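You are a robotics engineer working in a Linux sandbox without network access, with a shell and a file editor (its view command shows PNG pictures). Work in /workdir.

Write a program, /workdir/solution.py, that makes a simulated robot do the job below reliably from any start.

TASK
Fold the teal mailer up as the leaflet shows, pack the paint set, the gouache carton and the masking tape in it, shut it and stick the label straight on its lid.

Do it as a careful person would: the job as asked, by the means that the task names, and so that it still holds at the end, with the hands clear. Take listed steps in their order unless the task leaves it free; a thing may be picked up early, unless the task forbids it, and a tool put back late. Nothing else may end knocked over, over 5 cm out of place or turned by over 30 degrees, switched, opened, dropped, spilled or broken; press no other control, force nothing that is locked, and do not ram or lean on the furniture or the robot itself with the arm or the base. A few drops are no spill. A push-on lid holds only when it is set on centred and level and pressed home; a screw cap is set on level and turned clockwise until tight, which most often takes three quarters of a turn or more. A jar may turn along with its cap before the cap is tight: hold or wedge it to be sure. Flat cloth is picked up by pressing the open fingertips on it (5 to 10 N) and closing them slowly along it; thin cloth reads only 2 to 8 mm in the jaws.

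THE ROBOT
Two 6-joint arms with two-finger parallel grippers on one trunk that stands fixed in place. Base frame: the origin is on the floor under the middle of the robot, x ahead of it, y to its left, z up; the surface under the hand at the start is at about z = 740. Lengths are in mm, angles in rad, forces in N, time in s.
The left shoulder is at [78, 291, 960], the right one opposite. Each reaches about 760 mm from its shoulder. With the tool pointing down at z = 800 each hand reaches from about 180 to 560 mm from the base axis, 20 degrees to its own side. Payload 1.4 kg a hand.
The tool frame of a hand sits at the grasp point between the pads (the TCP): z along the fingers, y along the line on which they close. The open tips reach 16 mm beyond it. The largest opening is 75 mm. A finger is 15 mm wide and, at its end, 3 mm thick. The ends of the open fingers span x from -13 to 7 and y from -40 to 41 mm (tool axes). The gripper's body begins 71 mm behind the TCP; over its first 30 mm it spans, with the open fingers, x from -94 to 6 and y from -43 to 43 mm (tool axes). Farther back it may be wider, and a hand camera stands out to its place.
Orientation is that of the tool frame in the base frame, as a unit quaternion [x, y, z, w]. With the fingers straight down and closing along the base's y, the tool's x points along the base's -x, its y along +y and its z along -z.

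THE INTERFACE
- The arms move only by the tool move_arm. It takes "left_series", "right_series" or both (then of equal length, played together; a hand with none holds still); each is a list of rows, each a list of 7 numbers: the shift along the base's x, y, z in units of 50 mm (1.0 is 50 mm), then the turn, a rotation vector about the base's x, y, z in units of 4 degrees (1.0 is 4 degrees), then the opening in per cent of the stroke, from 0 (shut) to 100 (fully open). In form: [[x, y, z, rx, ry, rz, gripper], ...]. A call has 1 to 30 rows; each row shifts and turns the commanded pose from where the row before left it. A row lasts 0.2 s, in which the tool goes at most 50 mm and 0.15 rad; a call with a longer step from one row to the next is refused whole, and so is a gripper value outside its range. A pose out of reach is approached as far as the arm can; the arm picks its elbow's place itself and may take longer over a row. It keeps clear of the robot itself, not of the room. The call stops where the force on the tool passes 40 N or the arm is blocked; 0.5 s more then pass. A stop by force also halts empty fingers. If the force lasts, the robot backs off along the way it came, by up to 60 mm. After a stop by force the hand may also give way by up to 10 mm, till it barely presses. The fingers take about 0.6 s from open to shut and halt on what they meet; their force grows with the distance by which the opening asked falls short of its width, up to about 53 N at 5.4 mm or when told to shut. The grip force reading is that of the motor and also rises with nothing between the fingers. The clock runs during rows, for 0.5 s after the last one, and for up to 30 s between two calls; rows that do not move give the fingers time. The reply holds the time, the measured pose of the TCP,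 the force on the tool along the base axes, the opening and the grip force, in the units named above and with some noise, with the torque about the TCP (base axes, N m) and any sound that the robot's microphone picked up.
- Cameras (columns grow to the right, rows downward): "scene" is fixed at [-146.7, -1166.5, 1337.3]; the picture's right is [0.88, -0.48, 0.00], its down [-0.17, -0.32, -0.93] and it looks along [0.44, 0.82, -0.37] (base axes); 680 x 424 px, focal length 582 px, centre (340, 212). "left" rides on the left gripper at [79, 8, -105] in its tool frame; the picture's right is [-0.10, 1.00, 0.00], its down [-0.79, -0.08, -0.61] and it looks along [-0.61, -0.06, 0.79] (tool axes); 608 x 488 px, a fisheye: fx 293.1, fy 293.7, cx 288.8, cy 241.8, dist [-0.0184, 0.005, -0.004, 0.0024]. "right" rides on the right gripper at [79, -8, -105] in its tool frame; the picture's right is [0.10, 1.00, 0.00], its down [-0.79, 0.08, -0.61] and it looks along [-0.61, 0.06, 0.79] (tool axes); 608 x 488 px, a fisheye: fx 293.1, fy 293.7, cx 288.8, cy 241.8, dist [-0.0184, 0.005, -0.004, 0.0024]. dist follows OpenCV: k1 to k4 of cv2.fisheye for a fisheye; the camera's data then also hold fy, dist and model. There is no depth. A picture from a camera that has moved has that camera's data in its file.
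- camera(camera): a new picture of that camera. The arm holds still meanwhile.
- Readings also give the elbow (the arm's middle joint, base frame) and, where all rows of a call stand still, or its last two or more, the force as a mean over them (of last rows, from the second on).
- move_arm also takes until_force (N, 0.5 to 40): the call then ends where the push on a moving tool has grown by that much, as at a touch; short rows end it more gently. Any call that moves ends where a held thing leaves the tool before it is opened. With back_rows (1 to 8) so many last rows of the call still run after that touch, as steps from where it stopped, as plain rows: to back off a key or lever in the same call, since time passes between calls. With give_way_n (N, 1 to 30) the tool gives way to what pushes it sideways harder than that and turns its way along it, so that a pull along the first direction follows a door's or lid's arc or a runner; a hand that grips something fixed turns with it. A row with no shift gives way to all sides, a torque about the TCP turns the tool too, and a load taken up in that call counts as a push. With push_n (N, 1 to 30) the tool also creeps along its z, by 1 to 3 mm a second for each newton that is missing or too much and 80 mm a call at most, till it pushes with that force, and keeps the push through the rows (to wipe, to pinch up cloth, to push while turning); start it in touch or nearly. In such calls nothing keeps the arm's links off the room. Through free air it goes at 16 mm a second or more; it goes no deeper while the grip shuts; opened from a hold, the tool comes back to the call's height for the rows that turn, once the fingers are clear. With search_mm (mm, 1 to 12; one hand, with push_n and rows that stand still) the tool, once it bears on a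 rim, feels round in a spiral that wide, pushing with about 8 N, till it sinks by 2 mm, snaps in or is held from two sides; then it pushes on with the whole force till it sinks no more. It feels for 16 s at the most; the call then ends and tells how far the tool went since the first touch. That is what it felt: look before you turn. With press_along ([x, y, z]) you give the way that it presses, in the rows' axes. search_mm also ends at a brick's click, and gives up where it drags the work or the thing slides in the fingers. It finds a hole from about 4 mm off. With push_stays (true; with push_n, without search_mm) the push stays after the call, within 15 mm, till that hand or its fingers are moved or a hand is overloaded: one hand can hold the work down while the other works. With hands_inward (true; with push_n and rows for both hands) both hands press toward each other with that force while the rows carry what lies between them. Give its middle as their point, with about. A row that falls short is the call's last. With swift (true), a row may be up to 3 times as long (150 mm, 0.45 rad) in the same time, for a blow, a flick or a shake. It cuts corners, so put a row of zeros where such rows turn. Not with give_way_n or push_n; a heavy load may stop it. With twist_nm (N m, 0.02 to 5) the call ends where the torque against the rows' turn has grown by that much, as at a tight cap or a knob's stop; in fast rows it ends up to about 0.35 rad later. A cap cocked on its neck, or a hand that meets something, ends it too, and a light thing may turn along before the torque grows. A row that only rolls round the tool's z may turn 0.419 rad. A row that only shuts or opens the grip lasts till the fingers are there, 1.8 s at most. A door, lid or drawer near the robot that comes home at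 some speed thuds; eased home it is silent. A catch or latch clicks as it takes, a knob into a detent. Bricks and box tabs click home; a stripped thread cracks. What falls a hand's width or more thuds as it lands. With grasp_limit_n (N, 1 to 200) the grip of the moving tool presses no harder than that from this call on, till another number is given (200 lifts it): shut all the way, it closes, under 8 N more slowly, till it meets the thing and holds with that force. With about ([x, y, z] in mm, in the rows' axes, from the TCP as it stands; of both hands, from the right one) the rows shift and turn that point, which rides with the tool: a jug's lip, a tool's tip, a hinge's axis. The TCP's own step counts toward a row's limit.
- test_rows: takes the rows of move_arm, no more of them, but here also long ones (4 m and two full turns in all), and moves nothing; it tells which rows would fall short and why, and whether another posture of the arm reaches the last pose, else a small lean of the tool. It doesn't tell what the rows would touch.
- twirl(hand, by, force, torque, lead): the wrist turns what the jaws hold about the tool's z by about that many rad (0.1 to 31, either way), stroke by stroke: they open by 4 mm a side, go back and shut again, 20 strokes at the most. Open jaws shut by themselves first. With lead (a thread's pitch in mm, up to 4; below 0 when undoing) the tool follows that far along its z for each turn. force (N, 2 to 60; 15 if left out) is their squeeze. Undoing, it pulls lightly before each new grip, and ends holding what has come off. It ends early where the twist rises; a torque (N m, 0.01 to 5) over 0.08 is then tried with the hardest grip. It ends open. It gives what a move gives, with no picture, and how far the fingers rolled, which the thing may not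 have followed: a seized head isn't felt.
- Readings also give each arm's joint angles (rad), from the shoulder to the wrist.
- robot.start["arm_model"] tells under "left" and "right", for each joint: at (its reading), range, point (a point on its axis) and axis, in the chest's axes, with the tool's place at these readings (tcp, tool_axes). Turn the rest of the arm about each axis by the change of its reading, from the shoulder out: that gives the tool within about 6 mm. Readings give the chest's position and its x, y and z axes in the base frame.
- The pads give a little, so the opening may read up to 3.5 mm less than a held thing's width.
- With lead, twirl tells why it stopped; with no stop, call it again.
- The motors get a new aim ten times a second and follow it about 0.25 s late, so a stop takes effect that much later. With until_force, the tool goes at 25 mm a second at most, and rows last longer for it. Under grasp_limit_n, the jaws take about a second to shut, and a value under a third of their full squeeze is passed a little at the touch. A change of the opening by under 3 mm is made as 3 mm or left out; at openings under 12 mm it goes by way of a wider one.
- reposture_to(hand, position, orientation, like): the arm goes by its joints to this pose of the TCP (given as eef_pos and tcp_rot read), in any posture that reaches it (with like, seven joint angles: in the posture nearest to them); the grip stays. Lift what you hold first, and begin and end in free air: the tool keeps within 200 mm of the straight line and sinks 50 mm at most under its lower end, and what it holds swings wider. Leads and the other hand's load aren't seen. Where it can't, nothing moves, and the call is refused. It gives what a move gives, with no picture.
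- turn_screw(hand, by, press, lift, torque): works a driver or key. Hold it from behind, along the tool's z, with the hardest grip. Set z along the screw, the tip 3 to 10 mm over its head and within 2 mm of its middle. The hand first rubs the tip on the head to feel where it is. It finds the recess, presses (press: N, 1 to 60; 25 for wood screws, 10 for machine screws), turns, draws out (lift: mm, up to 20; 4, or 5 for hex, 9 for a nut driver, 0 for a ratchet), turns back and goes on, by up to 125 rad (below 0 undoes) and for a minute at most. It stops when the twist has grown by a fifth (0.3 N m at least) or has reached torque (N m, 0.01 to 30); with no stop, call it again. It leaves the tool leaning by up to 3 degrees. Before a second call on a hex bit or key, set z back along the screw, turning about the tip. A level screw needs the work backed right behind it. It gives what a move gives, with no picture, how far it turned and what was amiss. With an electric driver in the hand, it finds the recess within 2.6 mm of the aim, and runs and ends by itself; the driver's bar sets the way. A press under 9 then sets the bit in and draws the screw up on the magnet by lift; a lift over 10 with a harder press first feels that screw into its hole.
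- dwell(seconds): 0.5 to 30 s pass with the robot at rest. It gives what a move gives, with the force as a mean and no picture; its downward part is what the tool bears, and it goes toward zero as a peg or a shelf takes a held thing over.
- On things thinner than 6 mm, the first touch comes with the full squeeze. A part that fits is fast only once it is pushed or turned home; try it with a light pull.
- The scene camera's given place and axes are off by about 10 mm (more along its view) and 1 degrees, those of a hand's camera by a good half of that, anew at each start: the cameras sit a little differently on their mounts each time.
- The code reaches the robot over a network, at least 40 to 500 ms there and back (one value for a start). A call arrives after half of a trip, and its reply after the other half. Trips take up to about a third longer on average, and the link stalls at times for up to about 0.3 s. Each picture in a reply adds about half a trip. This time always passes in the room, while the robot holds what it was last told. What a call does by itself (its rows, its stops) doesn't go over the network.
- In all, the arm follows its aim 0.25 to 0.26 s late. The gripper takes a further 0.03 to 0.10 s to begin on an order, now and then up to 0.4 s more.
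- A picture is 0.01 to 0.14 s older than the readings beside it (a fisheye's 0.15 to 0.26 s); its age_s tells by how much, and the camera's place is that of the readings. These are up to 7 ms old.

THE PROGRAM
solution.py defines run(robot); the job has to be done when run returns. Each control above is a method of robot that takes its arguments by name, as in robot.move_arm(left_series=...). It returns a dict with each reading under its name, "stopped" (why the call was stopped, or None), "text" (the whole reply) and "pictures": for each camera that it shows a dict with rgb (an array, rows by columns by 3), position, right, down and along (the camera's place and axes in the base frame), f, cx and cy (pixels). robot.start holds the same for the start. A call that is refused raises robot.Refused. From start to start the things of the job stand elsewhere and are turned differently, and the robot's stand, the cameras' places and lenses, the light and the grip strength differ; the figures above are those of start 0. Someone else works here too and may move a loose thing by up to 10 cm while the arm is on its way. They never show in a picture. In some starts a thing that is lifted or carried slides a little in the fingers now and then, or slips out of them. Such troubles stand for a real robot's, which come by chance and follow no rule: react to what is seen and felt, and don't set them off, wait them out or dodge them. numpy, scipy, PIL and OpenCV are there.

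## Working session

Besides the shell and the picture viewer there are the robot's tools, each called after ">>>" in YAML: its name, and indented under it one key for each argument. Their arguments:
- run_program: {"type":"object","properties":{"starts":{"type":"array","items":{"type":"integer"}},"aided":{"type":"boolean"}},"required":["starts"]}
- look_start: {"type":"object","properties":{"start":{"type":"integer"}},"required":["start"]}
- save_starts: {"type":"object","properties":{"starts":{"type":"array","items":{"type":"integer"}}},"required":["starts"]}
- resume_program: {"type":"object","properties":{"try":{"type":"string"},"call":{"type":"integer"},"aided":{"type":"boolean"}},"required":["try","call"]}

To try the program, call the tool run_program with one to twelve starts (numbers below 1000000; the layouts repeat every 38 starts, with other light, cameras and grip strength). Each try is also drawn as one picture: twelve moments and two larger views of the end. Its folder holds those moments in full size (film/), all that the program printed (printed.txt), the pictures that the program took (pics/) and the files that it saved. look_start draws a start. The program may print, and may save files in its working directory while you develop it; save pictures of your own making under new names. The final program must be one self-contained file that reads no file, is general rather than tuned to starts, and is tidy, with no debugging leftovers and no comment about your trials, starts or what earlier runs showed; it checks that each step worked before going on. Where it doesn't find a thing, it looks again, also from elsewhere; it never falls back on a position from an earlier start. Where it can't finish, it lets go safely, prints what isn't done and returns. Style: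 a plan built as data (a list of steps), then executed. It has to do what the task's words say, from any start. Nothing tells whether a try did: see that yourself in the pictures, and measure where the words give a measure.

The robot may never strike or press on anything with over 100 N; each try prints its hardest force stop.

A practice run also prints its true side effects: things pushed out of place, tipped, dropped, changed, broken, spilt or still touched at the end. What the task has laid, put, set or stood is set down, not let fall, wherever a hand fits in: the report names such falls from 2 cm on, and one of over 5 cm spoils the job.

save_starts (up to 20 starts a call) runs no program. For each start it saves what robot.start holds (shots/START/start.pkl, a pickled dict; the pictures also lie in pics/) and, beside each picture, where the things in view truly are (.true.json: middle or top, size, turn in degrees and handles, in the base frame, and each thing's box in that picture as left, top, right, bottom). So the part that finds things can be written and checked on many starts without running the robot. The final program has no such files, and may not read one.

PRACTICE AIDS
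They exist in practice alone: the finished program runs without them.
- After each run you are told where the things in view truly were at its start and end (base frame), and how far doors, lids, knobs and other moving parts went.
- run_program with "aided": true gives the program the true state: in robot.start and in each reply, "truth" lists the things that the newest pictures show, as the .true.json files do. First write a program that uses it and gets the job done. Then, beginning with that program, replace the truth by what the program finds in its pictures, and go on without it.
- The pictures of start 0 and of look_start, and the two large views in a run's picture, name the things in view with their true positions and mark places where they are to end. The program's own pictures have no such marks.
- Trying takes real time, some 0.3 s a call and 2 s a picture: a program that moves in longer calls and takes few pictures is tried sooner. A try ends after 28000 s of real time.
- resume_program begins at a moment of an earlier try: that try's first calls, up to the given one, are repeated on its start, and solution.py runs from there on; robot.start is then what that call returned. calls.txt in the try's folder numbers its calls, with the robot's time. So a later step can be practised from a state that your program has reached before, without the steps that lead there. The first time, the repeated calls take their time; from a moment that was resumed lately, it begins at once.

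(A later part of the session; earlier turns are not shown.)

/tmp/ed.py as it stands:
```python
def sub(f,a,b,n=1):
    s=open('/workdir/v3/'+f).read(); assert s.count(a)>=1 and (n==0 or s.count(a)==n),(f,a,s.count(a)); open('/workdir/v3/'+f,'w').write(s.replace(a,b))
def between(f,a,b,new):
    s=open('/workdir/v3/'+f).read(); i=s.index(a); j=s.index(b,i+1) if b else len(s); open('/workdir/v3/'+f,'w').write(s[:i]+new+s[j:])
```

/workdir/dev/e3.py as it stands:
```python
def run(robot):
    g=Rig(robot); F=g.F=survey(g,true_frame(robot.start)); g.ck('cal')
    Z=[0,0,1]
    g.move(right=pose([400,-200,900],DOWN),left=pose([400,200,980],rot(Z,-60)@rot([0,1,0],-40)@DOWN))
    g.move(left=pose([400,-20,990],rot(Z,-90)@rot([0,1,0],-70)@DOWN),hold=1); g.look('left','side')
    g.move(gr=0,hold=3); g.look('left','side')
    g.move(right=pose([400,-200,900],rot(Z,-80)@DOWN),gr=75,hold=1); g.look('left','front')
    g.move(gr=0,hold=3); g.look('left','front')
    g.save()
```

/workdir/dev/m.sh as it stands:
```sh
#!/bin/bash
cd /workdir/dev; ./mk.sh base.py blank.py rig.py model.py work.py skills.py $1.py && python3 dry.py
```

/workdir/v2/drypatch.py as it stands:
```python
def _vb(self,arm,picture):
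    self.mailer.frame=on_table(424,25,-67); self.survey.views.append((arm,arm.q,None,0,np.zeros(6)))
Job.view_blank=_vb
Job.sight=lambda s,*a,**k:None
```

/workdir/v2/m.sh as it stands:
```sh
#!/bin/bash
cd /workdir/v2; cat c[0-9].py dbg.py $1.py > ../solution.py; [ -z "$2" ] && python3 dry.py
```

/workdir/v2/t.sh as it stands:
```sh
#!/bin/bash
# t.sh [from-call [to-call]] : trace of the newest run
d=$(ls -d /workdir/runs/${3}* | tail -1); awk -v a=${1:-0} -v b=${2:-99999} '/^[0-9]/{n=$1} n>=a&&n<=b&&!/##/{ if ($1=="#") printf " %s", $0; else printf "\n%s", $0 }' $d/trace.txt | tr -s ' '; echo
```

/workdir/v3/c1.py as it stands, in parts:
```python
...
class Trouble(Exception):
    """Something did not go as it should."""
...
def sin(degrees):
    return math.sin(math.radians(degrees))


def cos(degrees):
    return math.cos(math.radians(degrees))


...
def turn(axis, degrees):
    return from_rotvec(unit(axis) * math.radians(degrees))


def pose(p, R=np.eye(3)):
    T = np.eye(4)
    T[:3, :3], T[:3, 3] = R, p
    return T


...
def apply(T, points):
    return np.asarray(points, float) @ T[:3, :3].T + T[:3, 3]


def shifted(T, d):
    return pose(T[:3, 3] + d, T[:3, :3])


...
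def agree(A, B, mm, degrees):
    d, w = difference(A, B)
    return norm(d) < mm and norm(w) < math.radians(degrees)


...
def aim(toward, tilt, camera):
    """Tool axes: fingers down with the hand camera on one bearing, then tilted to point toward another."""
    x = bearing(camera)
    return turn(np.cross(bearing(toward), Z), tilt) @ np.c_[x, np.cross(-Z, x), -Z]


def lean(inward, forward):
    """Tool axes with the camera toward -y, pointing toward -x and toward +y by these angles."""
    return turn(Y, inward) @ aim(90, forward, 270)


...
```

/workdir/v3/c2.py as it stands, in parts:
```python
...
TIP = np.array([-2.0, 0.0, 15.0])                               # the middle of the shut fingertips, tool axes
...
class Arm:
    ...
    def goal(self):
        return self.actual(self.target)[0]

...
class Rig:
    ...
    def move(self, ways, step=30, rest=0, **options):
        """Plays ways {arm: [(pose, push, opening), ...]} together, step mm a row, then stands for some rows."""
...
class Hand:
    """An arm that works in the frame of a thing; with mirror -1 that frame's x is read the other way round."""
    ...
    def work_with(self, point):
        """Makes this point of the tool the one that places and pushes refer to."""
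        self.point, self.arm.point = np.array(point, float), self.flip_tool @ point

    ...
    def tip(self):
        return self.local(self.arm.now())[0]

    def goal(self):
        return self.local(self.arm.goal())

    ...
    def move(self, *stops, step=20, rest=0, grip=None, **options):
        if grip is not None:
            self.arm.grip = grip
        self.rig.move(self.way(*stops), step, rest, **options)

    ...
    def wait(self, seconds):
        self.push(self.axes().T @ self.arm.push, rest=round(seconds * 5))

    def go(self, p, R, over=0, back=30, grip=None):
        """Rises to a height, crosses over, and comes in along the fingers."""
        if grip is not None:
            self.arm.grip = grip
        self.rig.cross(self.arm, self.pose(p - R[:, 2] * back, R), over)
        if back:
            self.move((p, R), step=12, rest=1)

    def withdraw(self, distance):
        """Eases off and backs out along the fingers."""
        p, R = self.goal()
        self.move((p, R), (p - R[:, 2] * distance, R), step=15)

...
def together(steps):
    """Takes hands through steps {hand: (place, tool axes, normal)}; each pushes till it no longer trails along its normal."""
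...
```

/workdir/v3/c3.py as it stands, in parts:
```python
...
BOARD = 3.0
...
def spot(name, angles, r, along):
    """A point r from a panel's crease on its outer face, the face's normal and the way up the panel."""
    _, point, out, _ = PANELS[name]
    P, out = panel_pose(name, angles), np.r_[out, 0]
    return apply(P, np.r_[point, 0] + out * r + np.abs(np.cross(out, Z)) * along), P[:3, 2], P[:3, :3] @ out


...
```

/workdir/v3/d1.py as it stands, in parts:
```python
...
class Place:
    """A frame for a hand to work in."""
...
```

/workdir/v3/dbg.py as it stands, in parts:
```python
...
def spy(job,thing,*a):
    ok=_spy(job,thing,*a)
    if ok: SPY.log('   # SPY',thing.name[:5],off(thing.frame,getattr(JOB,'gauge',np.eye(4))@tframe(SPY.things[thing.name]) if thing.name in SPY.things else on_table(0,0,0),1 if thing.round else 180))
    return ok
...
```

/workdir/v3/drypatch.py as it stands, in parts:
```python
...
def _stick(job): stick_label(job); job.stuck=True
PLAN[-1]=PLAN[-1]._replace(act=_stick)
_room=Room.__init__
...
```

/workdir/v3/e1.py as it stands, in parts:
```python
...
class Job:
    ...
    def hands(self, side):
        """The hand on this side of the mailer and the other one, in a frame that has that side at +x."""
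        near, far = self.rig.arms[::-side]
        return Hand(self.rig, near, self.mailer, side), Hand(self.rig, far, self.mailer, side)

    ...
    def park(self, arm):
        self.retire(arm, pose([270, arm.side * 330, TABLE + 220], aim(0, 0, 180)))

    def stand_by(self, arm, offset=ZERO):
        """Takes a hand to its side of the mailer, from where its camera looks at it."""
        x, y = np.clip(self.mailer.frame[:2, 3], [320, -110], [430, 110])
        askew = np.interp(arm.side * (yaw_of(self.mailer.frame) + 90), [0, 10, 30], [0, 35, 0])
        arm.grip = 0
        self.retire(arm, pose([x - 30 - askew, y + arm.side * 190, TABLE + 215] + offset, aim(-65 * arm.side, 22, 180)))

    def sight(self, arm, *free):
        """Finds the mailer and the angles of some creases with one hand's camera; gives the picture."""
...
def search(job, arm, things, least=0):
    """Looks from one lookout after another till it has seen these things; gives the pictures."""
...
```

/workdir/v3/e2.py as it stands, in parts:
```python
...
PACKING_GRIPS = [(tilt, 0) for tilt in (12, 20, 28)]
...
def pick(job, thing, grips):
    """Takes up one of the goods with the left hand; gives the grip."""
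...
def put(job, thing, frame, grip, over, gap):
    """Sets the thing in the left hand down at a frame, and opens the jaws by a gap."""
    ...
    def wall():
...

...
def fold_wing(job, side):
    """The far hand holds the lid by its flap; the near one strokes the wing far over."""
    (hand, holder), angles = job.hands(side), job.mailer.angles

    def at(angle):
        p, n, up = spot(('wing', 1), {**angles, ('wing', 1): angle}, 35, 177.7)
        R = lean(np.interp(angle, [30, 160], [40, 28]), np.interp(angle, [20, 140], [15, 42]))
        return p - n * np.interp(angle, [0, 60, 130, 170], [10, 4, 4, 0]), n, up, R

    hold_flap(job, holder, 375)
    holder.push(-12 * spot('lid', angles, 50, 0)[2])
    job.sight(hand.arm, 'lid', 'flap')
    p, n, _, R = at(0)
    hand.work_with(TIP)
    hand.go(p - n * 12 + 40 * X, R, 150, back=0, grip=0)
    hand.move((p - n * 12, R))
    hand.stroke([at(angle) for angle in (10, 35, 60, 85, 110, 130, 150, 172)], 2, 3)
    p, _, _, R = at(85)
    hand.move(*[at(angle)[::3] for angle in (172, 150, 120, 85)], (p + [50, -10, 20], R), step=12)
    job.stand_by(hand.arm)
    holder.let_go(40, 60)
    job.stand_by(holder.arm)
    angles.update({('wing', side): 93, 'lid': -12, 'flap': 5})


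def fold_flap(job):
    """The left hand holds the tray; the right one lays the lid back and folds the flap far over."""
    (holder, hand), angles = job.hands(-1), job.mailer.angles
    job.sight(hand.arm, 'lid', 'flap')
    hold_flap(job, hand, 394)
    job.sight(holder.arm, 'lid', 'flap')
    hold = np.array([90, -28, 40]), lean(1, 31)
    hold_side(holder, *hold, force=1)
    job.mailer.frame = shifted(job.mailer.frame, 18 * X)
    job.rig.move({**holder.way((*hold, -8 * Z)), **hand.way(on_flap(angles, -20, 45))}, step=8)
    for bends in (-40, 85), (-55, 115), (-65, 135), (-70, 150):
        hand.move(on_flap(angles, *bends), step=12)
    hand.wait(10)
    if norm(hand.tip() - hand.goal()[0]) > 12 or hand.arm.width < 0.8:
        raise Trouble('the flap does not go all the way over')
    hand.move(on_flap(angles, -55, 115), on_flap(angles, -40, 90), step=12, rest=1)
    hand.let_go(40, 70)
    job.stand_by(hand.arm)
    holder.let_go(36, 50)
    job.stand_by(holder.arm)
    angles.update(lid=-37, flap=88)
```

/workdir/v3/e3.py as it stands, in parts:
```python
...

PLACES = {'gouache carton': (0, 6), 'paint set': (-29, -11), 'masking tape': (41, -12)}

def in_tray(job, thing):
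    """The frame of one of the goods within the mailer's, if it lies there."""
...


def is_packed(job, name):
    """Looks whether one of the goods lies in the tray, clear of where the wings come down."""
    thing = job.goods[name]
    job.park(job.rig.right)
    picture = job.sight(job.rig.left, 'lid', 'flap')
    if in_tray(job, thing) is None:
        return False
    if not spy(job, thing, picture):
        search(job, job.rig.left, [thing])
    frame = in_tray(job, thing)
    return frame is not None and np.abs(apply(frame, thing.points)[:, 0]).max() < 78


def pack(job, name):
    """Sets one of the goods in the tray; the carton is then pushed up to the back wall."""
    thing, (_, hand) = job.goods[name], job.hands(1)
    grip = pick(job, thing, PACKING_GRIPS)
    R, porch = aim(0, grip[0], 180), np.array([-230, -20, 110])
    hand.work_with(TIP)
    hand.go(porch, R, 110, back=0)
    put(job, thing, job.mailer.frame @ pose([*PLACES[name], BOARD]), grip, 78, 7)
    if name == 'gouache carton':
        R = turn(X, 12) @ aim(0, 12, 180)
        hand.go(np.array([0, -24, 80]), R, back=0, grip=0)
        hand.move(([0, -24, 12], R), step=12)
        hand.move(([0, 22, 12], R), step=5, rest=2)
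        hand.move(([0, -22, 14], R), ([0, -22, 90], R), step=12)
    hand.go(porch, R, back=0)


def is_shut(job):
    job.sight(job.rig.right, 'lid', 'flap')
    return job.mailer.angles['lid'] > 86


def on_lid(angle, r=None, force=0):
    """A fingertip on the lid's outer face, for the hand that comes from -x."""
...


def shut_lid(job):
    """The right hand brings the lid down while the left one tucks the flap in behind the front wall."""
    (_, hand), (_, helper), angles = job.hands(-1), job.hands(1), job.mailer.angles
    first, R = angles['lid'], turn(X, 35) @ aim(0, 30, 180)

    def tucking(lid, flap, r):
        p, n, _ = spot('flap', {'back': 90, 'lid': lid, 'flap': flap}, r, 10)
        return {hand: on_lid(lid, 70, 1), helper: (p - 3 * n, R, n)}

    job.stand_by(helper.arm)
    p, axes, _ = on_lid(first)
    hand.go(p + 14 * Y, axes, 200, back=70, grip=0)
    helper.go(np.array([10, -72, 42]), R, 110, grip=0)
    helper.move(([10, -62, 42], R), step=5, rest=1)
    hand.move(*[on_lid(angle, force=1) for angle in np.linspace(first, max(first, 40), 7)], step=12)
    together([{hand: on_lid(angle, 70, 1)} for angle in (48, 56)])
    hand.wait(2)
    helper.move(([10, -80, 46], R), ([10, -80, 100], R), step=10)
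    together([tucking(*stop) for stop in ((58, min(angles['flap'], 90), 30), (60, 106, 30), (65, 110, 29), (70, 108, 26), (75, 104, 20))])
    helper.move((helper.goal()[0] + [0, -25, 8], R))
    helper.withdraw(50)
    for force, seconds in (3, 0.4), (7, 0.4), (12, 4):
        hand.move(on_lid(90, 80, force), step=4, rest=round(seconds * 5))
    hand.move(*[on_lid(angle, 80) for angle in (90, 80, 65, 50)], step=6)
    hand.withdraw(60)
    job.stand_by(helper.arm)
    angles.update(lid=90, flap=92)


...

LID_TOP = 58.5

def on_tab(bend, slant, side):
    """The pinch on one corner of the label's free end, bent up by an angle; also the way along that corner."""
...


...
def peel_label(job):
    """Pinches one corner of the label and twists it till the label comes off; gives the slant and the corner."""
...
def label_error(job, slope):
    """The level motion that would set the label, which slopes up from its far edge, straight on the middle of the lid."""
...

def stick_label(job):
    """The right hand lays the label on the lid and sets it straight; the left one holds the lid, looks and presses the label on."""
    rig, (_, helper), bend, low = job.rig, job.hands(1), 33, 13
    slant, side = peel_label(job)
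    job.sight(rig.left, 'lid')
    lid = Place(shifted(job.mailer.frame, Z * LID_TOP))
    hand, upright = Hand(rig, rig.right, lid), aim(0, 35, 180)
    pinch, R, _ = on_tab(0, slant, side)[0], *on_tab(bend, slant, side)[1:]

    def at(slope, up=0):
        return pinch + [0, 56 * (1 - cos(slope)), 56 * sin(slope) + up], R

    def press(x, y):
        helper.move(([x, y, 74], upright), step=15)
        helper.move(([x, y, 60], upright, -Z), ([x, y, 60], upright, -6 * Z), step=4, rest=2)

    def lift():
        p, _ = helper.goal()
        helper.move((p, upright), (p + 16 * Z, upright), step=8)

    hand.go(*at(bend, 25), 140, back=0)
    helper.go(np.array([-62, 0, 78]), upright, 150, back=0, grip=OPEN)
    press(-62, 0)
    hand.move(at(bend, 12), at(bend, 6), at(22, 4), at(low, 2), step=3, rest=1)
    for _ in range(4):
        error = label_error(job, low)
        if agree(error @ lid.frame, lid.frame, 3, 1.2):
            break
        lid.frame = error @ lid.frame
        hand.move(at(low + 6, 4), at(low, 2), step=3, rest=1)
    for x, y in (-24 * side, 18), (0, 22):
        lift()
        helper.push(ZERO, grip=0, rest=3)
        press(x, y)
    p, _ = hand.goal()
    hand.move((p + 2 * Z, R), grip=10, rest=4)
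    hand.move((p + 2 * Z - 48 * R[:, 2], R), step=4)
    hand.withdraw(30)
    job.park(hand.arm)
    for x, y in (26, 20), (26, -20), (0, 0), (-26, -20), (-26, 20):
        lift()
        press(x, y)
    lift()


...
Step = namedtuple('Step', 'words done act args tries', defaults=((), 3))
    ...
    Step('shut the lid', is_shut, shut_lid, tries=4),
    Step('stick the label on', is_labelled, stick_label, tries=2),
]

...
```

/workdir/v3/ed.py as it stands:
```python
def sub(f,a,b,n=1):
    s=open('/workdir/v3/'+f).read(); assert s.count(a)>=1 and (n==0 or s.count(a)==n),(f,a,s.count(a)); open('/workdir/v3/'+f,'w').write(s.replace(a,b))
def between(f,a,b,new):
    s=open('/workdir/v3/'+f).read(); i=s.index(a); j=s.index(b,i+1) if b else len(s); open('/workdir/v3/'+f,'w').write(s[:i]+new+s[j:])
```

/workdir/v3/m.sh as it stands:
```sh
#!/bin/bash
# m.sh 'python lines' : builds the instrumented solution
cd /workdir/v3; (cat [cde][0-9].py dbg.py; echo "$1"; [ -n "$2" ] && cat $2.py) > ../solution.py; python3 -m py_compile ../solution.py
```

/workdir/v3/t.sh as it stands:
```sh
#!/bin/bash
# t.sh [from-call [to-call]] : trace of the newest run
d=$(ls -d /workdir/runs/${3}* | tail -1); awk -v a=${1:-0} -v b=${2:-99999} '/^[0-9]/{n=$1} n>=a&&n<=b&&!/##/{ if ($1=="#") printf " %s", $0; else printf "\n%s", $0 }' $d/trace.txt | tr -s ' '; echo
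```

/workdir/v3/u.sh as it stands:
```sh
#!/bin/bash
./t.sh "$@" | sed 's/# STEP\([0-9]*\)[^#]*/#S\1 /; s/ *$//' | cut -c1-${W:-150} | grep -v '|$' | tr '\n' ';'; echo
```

```bash
cd /workdir/v3; python3 - <<'E'
from ed import *
sub('e2.py','''    if norm(hand.tip() - hand.goal()[0]) > 12 or hand.arm.width < 0.8:
        raise Trouble('the flap does not go all the way over')''','''    if hand.arm.width < 0.8:
        raise Trouble('the flap slipped out of the jaws')''')
sub('e2.py','130, 150, 172)], 2, 3)','130, 150, 168)], 2, 3)')
sub('e2.py','for angle in (172, 150, 120, 85)]','for angle in (168, 150, 120, 85)]')
between('e3.py','def is_packed','def is_shut','''def is_packed(job, name):
    """Looks whether one of the goods lies in the tray, clear of where the wings come down."""
    thing = job.goods[name]
    if in_tray(job, thing) is None:
        return False
    if not any(spy(job, thing, job.sight(arm, 'lid'), BOARD) for arm in job.rig.arms[::-1]):
        search(job, job.rig.left, [thing])
    frame = in_tray(job, thing)
    return frame is not None and np.abs(apply(frame, thing.points)[:, 0]).max() < 78


def pack(job, name):
    """Sets one of the goods in the tray; the carton is then pushed up to the back wall."""
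    thing, (_, hand) = job.goods[name], job.hands(1)
    job.stand_by(job.rig.right)
    grip = pick(job, thing, PACKING_GRIPS)
    R, porch = aim(0, grip[0], 180), np.array([-230, -20, 48])
    hand.work_with(TIP)
    if in_tray(job, thing) is None:
        hand.go(porch, R, back=0)
        job.sight(job.rig.right, 'lid')
    put(job, thing, job.mailer.frame @ pose([*PLACES[name], BOARD]), grip, 74, 7)
    if name == 'gouache carton':
        R = turn(X, 12) @ aim(0, 12, 180)
        hand.go(np.array([0, -24, 80]), R, back=0, grip=0)
        hand.move(([0, -24, 12], R), step=12)
        hand.move(([0, 22, 12], R), step=5, rest=2)
        hand.move(([0, -22, 14], R), ([0, -22, 90], R), step=12)
    hand.go(porch + 60 * Z, R, back=0)


''')
between('e3.py','def shut_lid','\n\n# -----','''def tuck_flap(job, hand, helper):
    """One hand brings the lid down while the other steers the flap in behind the front wall."""
    R = turn(X, 35) @ aim(0, 30, 180)

    def tucking(lid, flap, r):
        p, n, _ = spot('flap', {'back': 90, 'lid': lid, 'flap': flap}, r, 10)
        return {hand: on_lid(lid, 70, 1), helper: (p - 3 * n, R, n)}

    helper.go(np.array([10, -72, 42]), R, 110, grip=0)
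    helper.move(([10, -62, 42], R), step=5, rest=1)
    hand.move(*[on_lid(angle, force=1) for angle in np.linspace(min(job.mailer.angles['lid'], 40), 40, 7)], step=12)
    together([{hand: on_lid(angle, 70, 1)} for angle in (48, 56)])
    hand.wait(2)
    helper.move(([10, -80, 46], R), ([10, -80, 100], R), step=10)
    together([tucking(*stop) for stop in ((58, 88, 30), (60, 106, 30), (65, 110, 29), (70, 108, 26), (75, 104, 20))])
    helper.move((helper.goal()[0] + [0, -25, 8], R))
    helper.withdraw(50)


def shut_lid(job):
    """The right hand presses the lid home; the flap is tucked in first, unless it is in already."""
    (_, hand), (_, helper), angles = job.hands(-1), job.hands(1), job.mailer.angles
    job.stand_by(helper.arm)
    p, axes, _ = on_lid(min(angles['lid'], 45))
    hand.go(p + 14 * Y, axes, 200, back=70, grip=0)
    if angles['lid'] < 69:
        tuck_flap(job, hand, helper)
    for force, seconds in (3, 0.4), (7, 0.4), (12, 5):
        hand.move(on_lid(90, 80, force), step=4, rest=round(seconds * 5))
    hand.move(*[on_lid(angle, 80) for angle in (90, 80, 65, 50)], step=6)
    hand.withdraw(60)
    job.stand_by(helper.arm)
    angles.update(back=91, lid=90, flap=89)
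''')
sub('e3.py',"""    job.sight(job.rig.right, 'lid', 'flap')
    return job.mailer.angles['lid'] > 86""","""    job.sight(job.rig.right, 'lid')
    return job.mailer.angles['lid'] > 86""")
sub('e3.py','LID_TOP = 58.5','LID_TOP = 56.5')
between('e3.py','def stick_label','\n\n# -----','''def stick_label(job):
    """The right hand lays the label on the lid and sets it straight; the left one looks on and then presses it down."""
    rig, (_, helper), bend, low = job.rig, job.hands(1), 33, 13
    slant, side = peel_label(job)
    job.sight(rig.left, 'lid')
    lid = Place(shifted(job.mailer.frame, Z * LID_TOP))
    hand, upright = Hand(rig, rig.right, lid), aim(0, 35, 180)
    pinch, R = on_tab(0, slant, side)[0], on_tab(bend, slant, side)[1]

    def at(slope, up):
        return pinch + [0, 56 * (1 - cos(slope)), 56 * sin(slope) + up], R

    def press(x, y, force, hop):
        """Hops over the lid, which may spring up meanwhile, and presses on one place."""
        here, there = helper.goal()[0], np.array([x, y, LID_TOP + 3])
        helper.move((here, upright), *[([*p[:2], max(p[2], LID_TOP + hop)], upright) for p in (here, there)],
                    (there + 12 * Z, upright), (there, upright, -Z), (there, upright, -force * Z), step=12, rest=3)

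    hand.go(*at(bend, 27), 140, back=0)
    helper.go(np.array([-60, -35, 180]), lean(0, 0), back=0, grip=0)
    hand.move(at(bend, 14), at(bend, 8), at(22, 6), at(low, 3), step=3, rest=1)
    for _ in range(4):
        error = label_error(job, low)
        if agree(error @ lid.frame, lid.frame, 2.5, 1.2):
            break
        lid.frame = error @ lid.frame
        hand.move(at(low + 6, 5), at(low, 3), step=3, rest=1)
    helper.go(np.array([-50, 18, 110]), upright, back=0)
    for x, y in (-24 * side, 18), (0, 22):
        press(x, y, 6, 20)
    p, _ = hand.goal()
    hand.move((p + 2 * Z, R), grip=10, rest=4)
    hand.move((p + 2 * Z - 48 * R[:, 2], R), step=4)
    hand.withdraw(30)
    job.park(hand.arm)
    for x, y, force in (0, -20, 8), (26, 20, 6), (26, -20, 6), (0, 0, 6), (-26, 20, 6), (-26, -20, 6), (0, -30, 12):
        press(x, y, force, 45)
    helper.withdraw(60)
''')
sub('e3.py',"is_labelled, stick_label, tries=2),\n","is_labelled, stick_label, tries=3),\n    Step('see that the lid stays shut', is_shut, shut_lid),\n")
E
./m.sh 'GIVE_UP=2'; cat > d.sh <<'E'
#!/bin/bash
python3 dry.py $1 | tail -3 | cut -c1-250; sed -n "/STEP${2:-0} /,\$p" /tmp/dry/$1/trace.txt | grep "GAP\|JOI\|BODY\|TROU\|STEP\|${3:-XXX}" | sed 's/ [LR] .*|//; s/# STEP\([0-9]*\).*/S\1/' | tr -s ' \n' ' ' | cut -c1-1800; echo
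E
chmod +x d.sh; ./d.sh 0 17 HIT
```

```text
0@0 1@0 2@13x2 3@37x3 4@67 5@98 6@133 7@146 8@165 9@184 10@249x0 11@249 12@281x0 13@281 14@293 15@317 16@341 17@367 18@386 19@401 20@416 21@443x2 FAILED stick the label on
END 500 t1068  
 S17 379 lHIT Wr:2@0 380 lHIT Wr:3@0 S18 398 lHIT fr:1@0 S19 413 lHIT fr:1@0 S20 424 rHIT fl:0@2 S21 
```

```bash
cd /workdir/v3; sed -i 's/PLAN\[-1\]=PLAN\[-1\]/PLAN[-2]=PLAN[-2]/' drypatch.py; sed -i "s/'gouache carton': (0, 6)/'gouache carton': (0, 0)/" e3.py; ./m.sh 'GIVE_UP=2'; ./d.sh 0 17 HIT
```

```text
0@0 1@0 2@13x2 3@37x3 4@67 5@98 6@133 7@146 8@165 9@184 10@249x0 11@249 12@281x0 13@281 14@293 15@317 16@341 17@367 18@386 19@401 20@416 21@443 22@472x0 END 482 t990  
 S17 S18 398 lHIT fr:1@0 S19 413 lHIT fr:1@0 S20 424 rHIT fl:0@2 S21 S22 
```

>>> resume_program:
  try: "138_start11"
  call: 379
  aided: true

```text
start 11: the program ran to its end; ended at 1192 s after 182 calls; force stops 0; side effects: none; picture: runs/144_start11/film.png
truly, at the start (base frame, mm): teal mailer middle [424.0, 25.0, 741.0], turned -67.0 degrees; paint set middle [518.0, 330.0, 750.0], turned 20.0 degrees; teal mailer inside top [428.0, 27.0, 743.0], turned -67.0 degrees; gouache carton middle [405.0, 340.0, 751.0], turned 161.0 degrees; masking tape middle [441.0, 507.0, 749.0], turned 161.0 degrees; label middle [473.0, -305.0, 815.0], turned -85.0 degrees; teal mailer left inner wall middle [353.0, 193.0, 741.0], turned to 0.0 degrees (shut 90.0, open 0.0); sienna watercolour pan middle [393.0, -558.0, 752.0], turned -91.0 degrees; teal mailer left wall top middle [365.0, 165.0, 741.0], turned to 0.0 degrees (shut 90.0, open 0.0); teal mailer left outer wall middle [377.0, 136.0, 741.0], turned to -0.0 degrees (shut 90.0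, open 0.0); lime watercolour pan middle [457.0, -557.0, 752.0], turned -84.0 degrees; rose watercolour pan middle [393.0, -603.0, 752.0], turned -90.0 degrees; teal mailer left front ear middle [303.0, 98.0, 741.0], turned to -0.0 degrees (shut 90.0, open 0.0); label feeder middle [523.0, -301.0, 777.0], turned -85.0 degrees; teal mailer left back ear middle [455.0, 163.0, 741.0], turned to 0.0 degrees (shut 90.0, open 0.0); grey watercolour pan middle [457.0, -605.0, 752.0], turned -93.0 degrees
truly, at the end (base frame, mm): label middle [485.0, -313.0, 815.0], turned -89.0 degrees; teal mailer left wall top middle [394.0, 86.0, 797.0], turned to 82.8 degrees (shut 90.0, open 0.0); teal mailer left outer wall middle [394.0, 89.0, 769.0], turned to 89.5 degrees (shut 90.0, open 0.0); teal mailer left lid wing middle [395.0, 76.0, 774.0], turned to 95.5 degrees (shut 90.0, open 0.0); teal mailer left inner wall middle [395.0, 82.0, 770.0], turned to 96.4 degrees (shut 90.0, open 0.0); teal mailer lid middle [403.0, -4.0, 794.0], turned to 90.8 degrees (shut 90.0, open 0.0); teal mailer tuck flap middle [350.0, -9.0, 768.0], turned to 89.5 degrees (shut 90.0, open 0.0); teal mailer front wall middle [346.0, -10.0, 769.0], turned to 89.2 degrees (shut 90.0, open 0.0); teal mailer back wall middle [459.0, 1.0, 769.0], turned to 91.3 degrees (shut 90.0, open 0.0); label feeder middle [523.0, -301.0, 777.0], turned -85.0 degrees; teal mailer right wall top middle [412.0, -94.0, 797.0], turned to 80.6 degrees (shut 90.0, open 0.0); sienna watercolour pan middle [393.0, -558.0, 752.0], turned -91.0 degrees; teal mailer right outer wall middle [412.0, -97.0, 769.0], turned to 89.6 degrees (shut 90.0, open 0.0); teal mailer right inner wall middle [411.0, -90.0, 771.0], turned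 to 98.6 degrees (shut 90.0, open 0.0); lime watercolour pan middle [457.0, -557.0, 752.0], turned -84.0 degrees; rose watercolour pan middle [393.0, -603.0, 752.0], turned -90.0 degrees
truly, parts that move: teal mailer left inner wall turns from 90 (shut) to 0 (open) degrees: 0 at the start, 0 to 97.9 on the way, 96.4 at the end; teal mailer left wall top turns from 90 (shut) to 0 (open) degrees: 0 at the start, 0 to 82.8 on the way, 82.8 at the end; teal mailer left outer wall turns from 90 (shut) to 0 (open) degrees: -0 at the start, -0 to 90 on the way, 89.5 at the end; teal mailer left front ear turns from 90 (shut) to 0 (open) degrees: -0 at the start, -0 to -0 on the way, -0 at the end; teal mailer left back ear turns from 90 (shut) to 0 (open) degrees: 0 at the start, 0 to 0 on the way, 0 at the end; teal mailer left lid wing turns from 90 (shut) to 0 (open) degrees: 95.7 at the start, 95.5 to 95.7 on the way, 95.5 at the end; teal mailer right lid wing turns from 90 (shut) to 0 (open) degrees: 95.7 at the start, 95.6 to 95.7 on the way, 95.6 at the end; teal mailer right wall top turns from 90 (shut) to 0 (open) degrees: 80.6 at the start, 80.6 to 80.6 on the way, 80.6 at the end
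resume 138_start11 16.0 0.0
16@379 17@405 18@423 19@438 20@453 stick the label on: the label does not come off
stick the label on: the label does not come off
21@493x2 FAILED stick the label on
END 561 t1191 Il=96 Tl=83 Ol=90 FEl=90 BEl=90 FEr=90 Wl=96 fr=89 ba=91 Or=90 li=91 BEr=90 Tr=81 Wr=96 Ir=99 fl=90 @=(403,-4,741,-84,0) paint=-33,-11,-1,z13,t0 gouac=-1,40,0,z14,t0 maski=37,-11,-22,z12,t0 label=316,49,-5,z75,t0
```

```bash
cd /workdir/v3; ./u.sh 405 600 | sed 's/ w0//g'
```

```text
;405 L -190,-26,202 e1,2,1 | #S17 # ACT 17 pack gouache carton;406 L -376,48,68 e-0,3,1 w75 | # SPY gouac -1,-2,-1;412 L -229,-22,47 e1,-2,-1 w27 | # SEE -1,1,-0;421 L -1,22,13 e-1,0,1 | @=(411,2,741,-82,0);423 L -232,-22,108 e-2,-2,0 | # SEE -2,2,-0 # SPY gouac 4,-7,0 #S18 # ACT 18 pack paint set;425 L -358,160,68 e-1,2,1 w75 | # SPY paint -0,0,0;431 L -232,-19,47 e-2,1,-1 w54 | # SEE -2,2,-0;436 L -30,-12,10 e-1,-1,-0 w60 !fr | fr=88 li=-36 @=(412,2,741,-81,0);437 L -30,-11,83 e-1,-0,-1 w61 | fr=89;438 L -232,-20,107 e-2,-0,-1 w61 | # SEE -2,2,-0 # SPY paint -5,7,6 #S19 # ACT 19 pack masking tape;440 L -494,104,66 e-0,1,-1 w75 | # SPY maski 1,-1,-0;446 L -231,-21,47 e-1,-1,-1 w49 | # SEE -2,2,-0;451 L 42,-12,12 e1,0,2 w56 !fr | @=(410,1,741,-81,0);453 L -232,-18,107 e-2,2,-1 w56 | # SEE -2,2,-1 # SPY maski 9,-4,0 #S20 # SEE -2,2,-1 # ACT 20 shut_lid;461 L 10,-61,41 e0,1,-1 | @=(412,1,741,-81,0);462 R 19,18,126 e-1,8,6 f0,-1,-1 | fr=90 ba=91 li=32 @=(411,0,741,-82,0);463 R 16,23,120 e-4,15,13 | li=31;464 R 18,17,113 e-2,9,6 f-0,-1,-2 | li=39;465 R 18,12,108 e-2,4,1 f-0,-1,-2 | li=45;466 R 18,11,108 e-2,3,1 f0,-2,-2 | li=46;467 R 21,-1,100 e1,-1,1 f1,-2,-2 | li=59 @=(411,-1,741,-82,0);470 L 10,-56,93 e0,1,1 R 18,5,101 e-2,6,4 | li=54 fl=99;471 L 10,-57,90 e0,-0,-2 f0,0,-0 R 18,3,99 e-2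,4,2 f0,-0,-0 | li=56;473 L 11,-57,93 e1,-0,1 f-1,-1,2 R 19,3,99 e-1,3,2 f1,-1,-0 | fl=98;474 L 13,-54,84 e3,-4,1 f-1,-1,1 R 20,-1,95 e-0,1,0 f1,-1,-1 | li=61 fl=106;475 L 12,-52,83 e2,-2,-0 f-1,0,0 R 20,-1,95 e-0,2,0 f1,-1,-0 | fl=109;476 L 11,-51,82 e1,-2,-1 f-1,1,0 R 20,-1,95 e-0,1,0 f1,-1,-0 | fl=111 @=(411,-1,741,-83,0);477 L 10,-51,73 e-0,-1,-1 f-1,1,1 R 19,-3,92 e-1,3,3 f1,-2,-0 | li=65 fl=115;478 L 8,-50,72 e-2,-0,-2 f-1,1,1 R 20,-4,91 e-0,2,2 f1,-2,-1 | li=66 fl=116;479 L 7,-51,71 e-3,-1,-3 f-1,0,1 R 20,-3,90 e-0,2,1 f1,-2,-1 | li=67 fl=115;480 L 6,-52,67 e-4,-0,-1 f-1,0,1 R 19,-5,87 e-1,4,4 f1,-2,-1 | li=71 fl=114;481 L 7,-53,65 e-3,-1,-3 f-0,1,1 R 19,-6,84 e-1,2,1 f1,-2,-2 | li=73;482 L 8,-53,65 e-2,-2,-3 f-0,1,1 R 20,-7,83 e-0,1,0 f1,-2,-2 | li=74 fl=113;483 L 9,-54,64 e-1,-0,-1 f-0,1,1 R 19,-8,80 e-1,3,3 f1,-2,-2 | li=77 fl=112 @=(411,-2,741,-83,0);484 L 8,-55,63 e-2,-1,-2 f-0,1,2 R 20,-9,77 e0,1,0 f0,-2,-2 | li=79;485 L 11,-79,73 e1,-0,-0 | li=80 fl=98 @=(409,-3,741,-84,0);487 R 21,-21,64 e1,3,6 f-0,-0,-3 | fr=89 li=91 fl=90 @=(403,-4,741,-84,0);493 R 180,-52,200 e1,-0,-1 | 307,38,-1,z75,t0 # SEE -1,2,-1 #S21 # SEE 3,1,-0 # ACT 21 stick_label;496 R 362,69,162 e-2,-2,-3 | 307,38,-1,z75,t0 # SPY label 2,-2,-0;498 R 331,-17,96 e0,-1,-1 w44 | 307,38,-1,z75,t0;499 R 331,15,80 e-0,-0,-1 w44 | 307,38,-1,z75,t0;500 R 330,17,85 e-1,2,4 | 306,38,-1,z82,t1;501 R 329,17,91 e-2,2,10 f0,0,3 | 306,39,-2,z85,t8;502 R 329,17,86 e-2,1,6 | 307,38,-2,z83,t2;503 R 330,17,85 e-1,2,4 w20 | 308,38,-2,z77,t1;504 R 330,15,79 e-1,0,-1 w20 | 308,38,-2,z76,t1;505 R 328,16,86 e-3,1,6 | 307,38,-2,z83,t0;506 R 329,18,92 e-2,3,11 f0,0,3 | 307,41,-3,z86,t8;507 R 330,18,87 e-1,2,6 | 309,40,-3,z83,t0;508 R 331,20,84 e0,4,4 w20 | 309,40,-3,z78,t0;509 R 331,16,80 e0,1,-1 w20 | 310,40,-3,z75,t0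;510 R 329,17,87 e-2,1,7 | 308,40,-3,z84,t0;511 R 328,16,89 e-3,0,9 f0,0,3 | 308,40,-3,z85,t6;512 R 329,16,87 e-2,1,7 | 308,40,-3,z84,t0;513 R 331,18,86 e0,2,5 w20 | 310,39,-2,z80,t4;514 R 332,16,81 e1,1,1 w20 | 310,39,-2,z76,t0;515 R 329,16,88 e-2,1,7 | 308,37,4,z82,t15;516 R 330,21,95 e-1,6,14 f0,0,3 | 310,46,-2,z88,t10;517 R 331,19,88 e-0,4,8 | 311,43,-2,z84,t0;518 R 330,18,85 e-1,3,4 w20 | 313,43,-2,z78,t0;519 L -199,-27,201 e-0,0,-0 | 313,43,-2,z78,t0;520 L -199,-27,201 e-0,1,-0 | 313,43,-2,z78,t0;521 L -199,-27,201 e-0,1,-0 | 313,43,-2,z78,t0;522 L -349,-101,206 e-0,-2,1 | 313,43,-2,z78,t0;523 R 330,17,84 e0,-1,-1 w20 | 313,43,-2,z78,t0;524 R 329,17,84 e-1,-1,-1 w20 | 313,43,-2,z78,t0;525 R 360,-17,112 e1,0,-3 w20 | 313,43,-2,z75,t0;526 R 309,-164,205 e1,0,-0 w20 | 313,43,-2,z75,t0;527 L -189,-23,201 e-1,4,-0 | 313,43,-2,z75,t0 # SEE 4,1,-1 # ACT 21 stick_label;529 R 364,69,163 e1,-1,-2 | 313,43,-2,z75,t0 # SPY label 1,-2,0;531 R 336,-11,95 e1,-1,-2 w44 | 313,43,-2,z75,t0;532 R 335,21,80 e-0,-1,-1 w44 | 313,43,-2,z75,t0;533 R 335,22,86 e-1,1,5 | 312,43,-2,z82,t0;534 R 334,23,90 e-1,2,10 f0,0,3 | 312,45,-3,z85,t8;535 R 336,21,87 e1,-0,6 | 313,42,-2,z82,t1;536 R 334,19,82 e-1,-3,2 w20 | 313,42,-3,z76,t0;537 R 337,20,80 e1,-1,-0 w20 | 313,42,-3,z76,t0;538 R 334,22,87 e-1,0,7 | 313,42,-3,z83,t0;539 R 334,22,92 e-2,1,11 f0,0,3 | 313,43,-4,z86,t8;540 R 335,21,87 e-1,0,6 | 314,42,-4,z83,t0;541 R 336,23,85 e0,2,4 w20 | 314,42,-4,z78,t0;542 R 336,21,79 e1,-0,-2 w20 | 314,42,-4,z75,t0;543 R 335,19,89 e-1,-2,8 | 313,42,-4,z84,t0;544 R 333,26,95 e-2,4,15 f0,0,3 | 313,51,-5,z87,t10;545 R 334,25,89 e-1,4,8 | 315,49,-5,z84,t0;546 R 335,26,88 e-0,5,8 w20 | 315,49,-5,z79,t4;547 R 335,21,80 e-0,-1,-1 w20 | 316,49,-5,z76,t0;548 R 331,21,91 e-4,-0,10 | 315,49,-5,z84,t0;549 R 332,21,92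 e-4,-0,11 f0,0,3 | 315,49,-4,z85,t2;550 R 331,21,90 e-4,-0,9 | 315,49,-5,z84,t0;551 R 334,23,87 e-2,2,6 w20 | 316,49,-5,z79,t0;552 L -192,-23,201 e-2,1,-0 | 316,49,-5,z79,t0;553 L -192,-22,201 e-1,1,-0 | 316,49,-5,z79,t0;554 L -192,-22,201 e-1,1,-0 | 316,49,-5,z79,t0;555 L -352,-100,207 e-3,-1,2 | 316,49,-5,z77,t0;556 R 332,22,83 e-1,-1,-1 w20 | 316,49,-5,z77,t0;557 R 332,21,82 e-1,-1,-2 w20 | 316,49,-5,z77,t0;558 R 362,-13,114 e0,0,-1 w20 | 316,49,-5,z75,t0;559 R 308,-165,204 e0,-1,-1 w20 | 316,49,-5,z75,t0;560 L -190,-26,200 e-1,1,-2 | 316,49,-5,z75,t0 # SEE 4,-0,-1;
```

```bash
cd /workdir/v3 && ls && wc -l [cde][0-9].py && cat m.sh && cat u.sh && cat d.sh
```

```text
c1.py
c2.py
c3.py
c4.py
d.sh
d1.py
d2.py
dbg.py
dry.py
drypatch.py
e1.py
e2.py
e3.py
ed.py
f.sh
m.sh
off.py
p.py
room.py
t.sh
u.sh
x1.py
  165 c1.py
  341 c2.py
  254 c3.py
   51 c4.py
   89 d1.py
  144 d2.py
  145 e1.py
  505 e2.py
  253 e3.py
 1947 total
#!/bin/bash
# m.sh 'python lines' : builds the instrumented solution
cd /workdir/v3; (cat [cde][0-9].py dbg.py; echo "$1"; [ -n "$2" ] && cat $2.py) > ../solution.py; python3 -m py_compile ../solution.py
#!/bin/bash
./t.sh "$@" | sed 's/# STEP\([0-9]*\)[^#]*/#S\1 /; s/ *$//' | cut -c1-${W:-150} | grep -v '|$' | tr '\n' ';'; echo
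#!/bin/bash
python3 dry.py $1 | tail -3 | cut -c1-250; sed -n "/STEP${2:-0} /,\$p" /tmp/dry/$1/trace.txt | grep "GAP\|JOI\|BODY\|TROU\|STEP\|${3:-XXX}" | sed 's/ [LR] .*|//; s/# STEP\([0-9]*\).*/S\1/' | tr -s ' \n' ' ' | cut -c1-1800; echo
```

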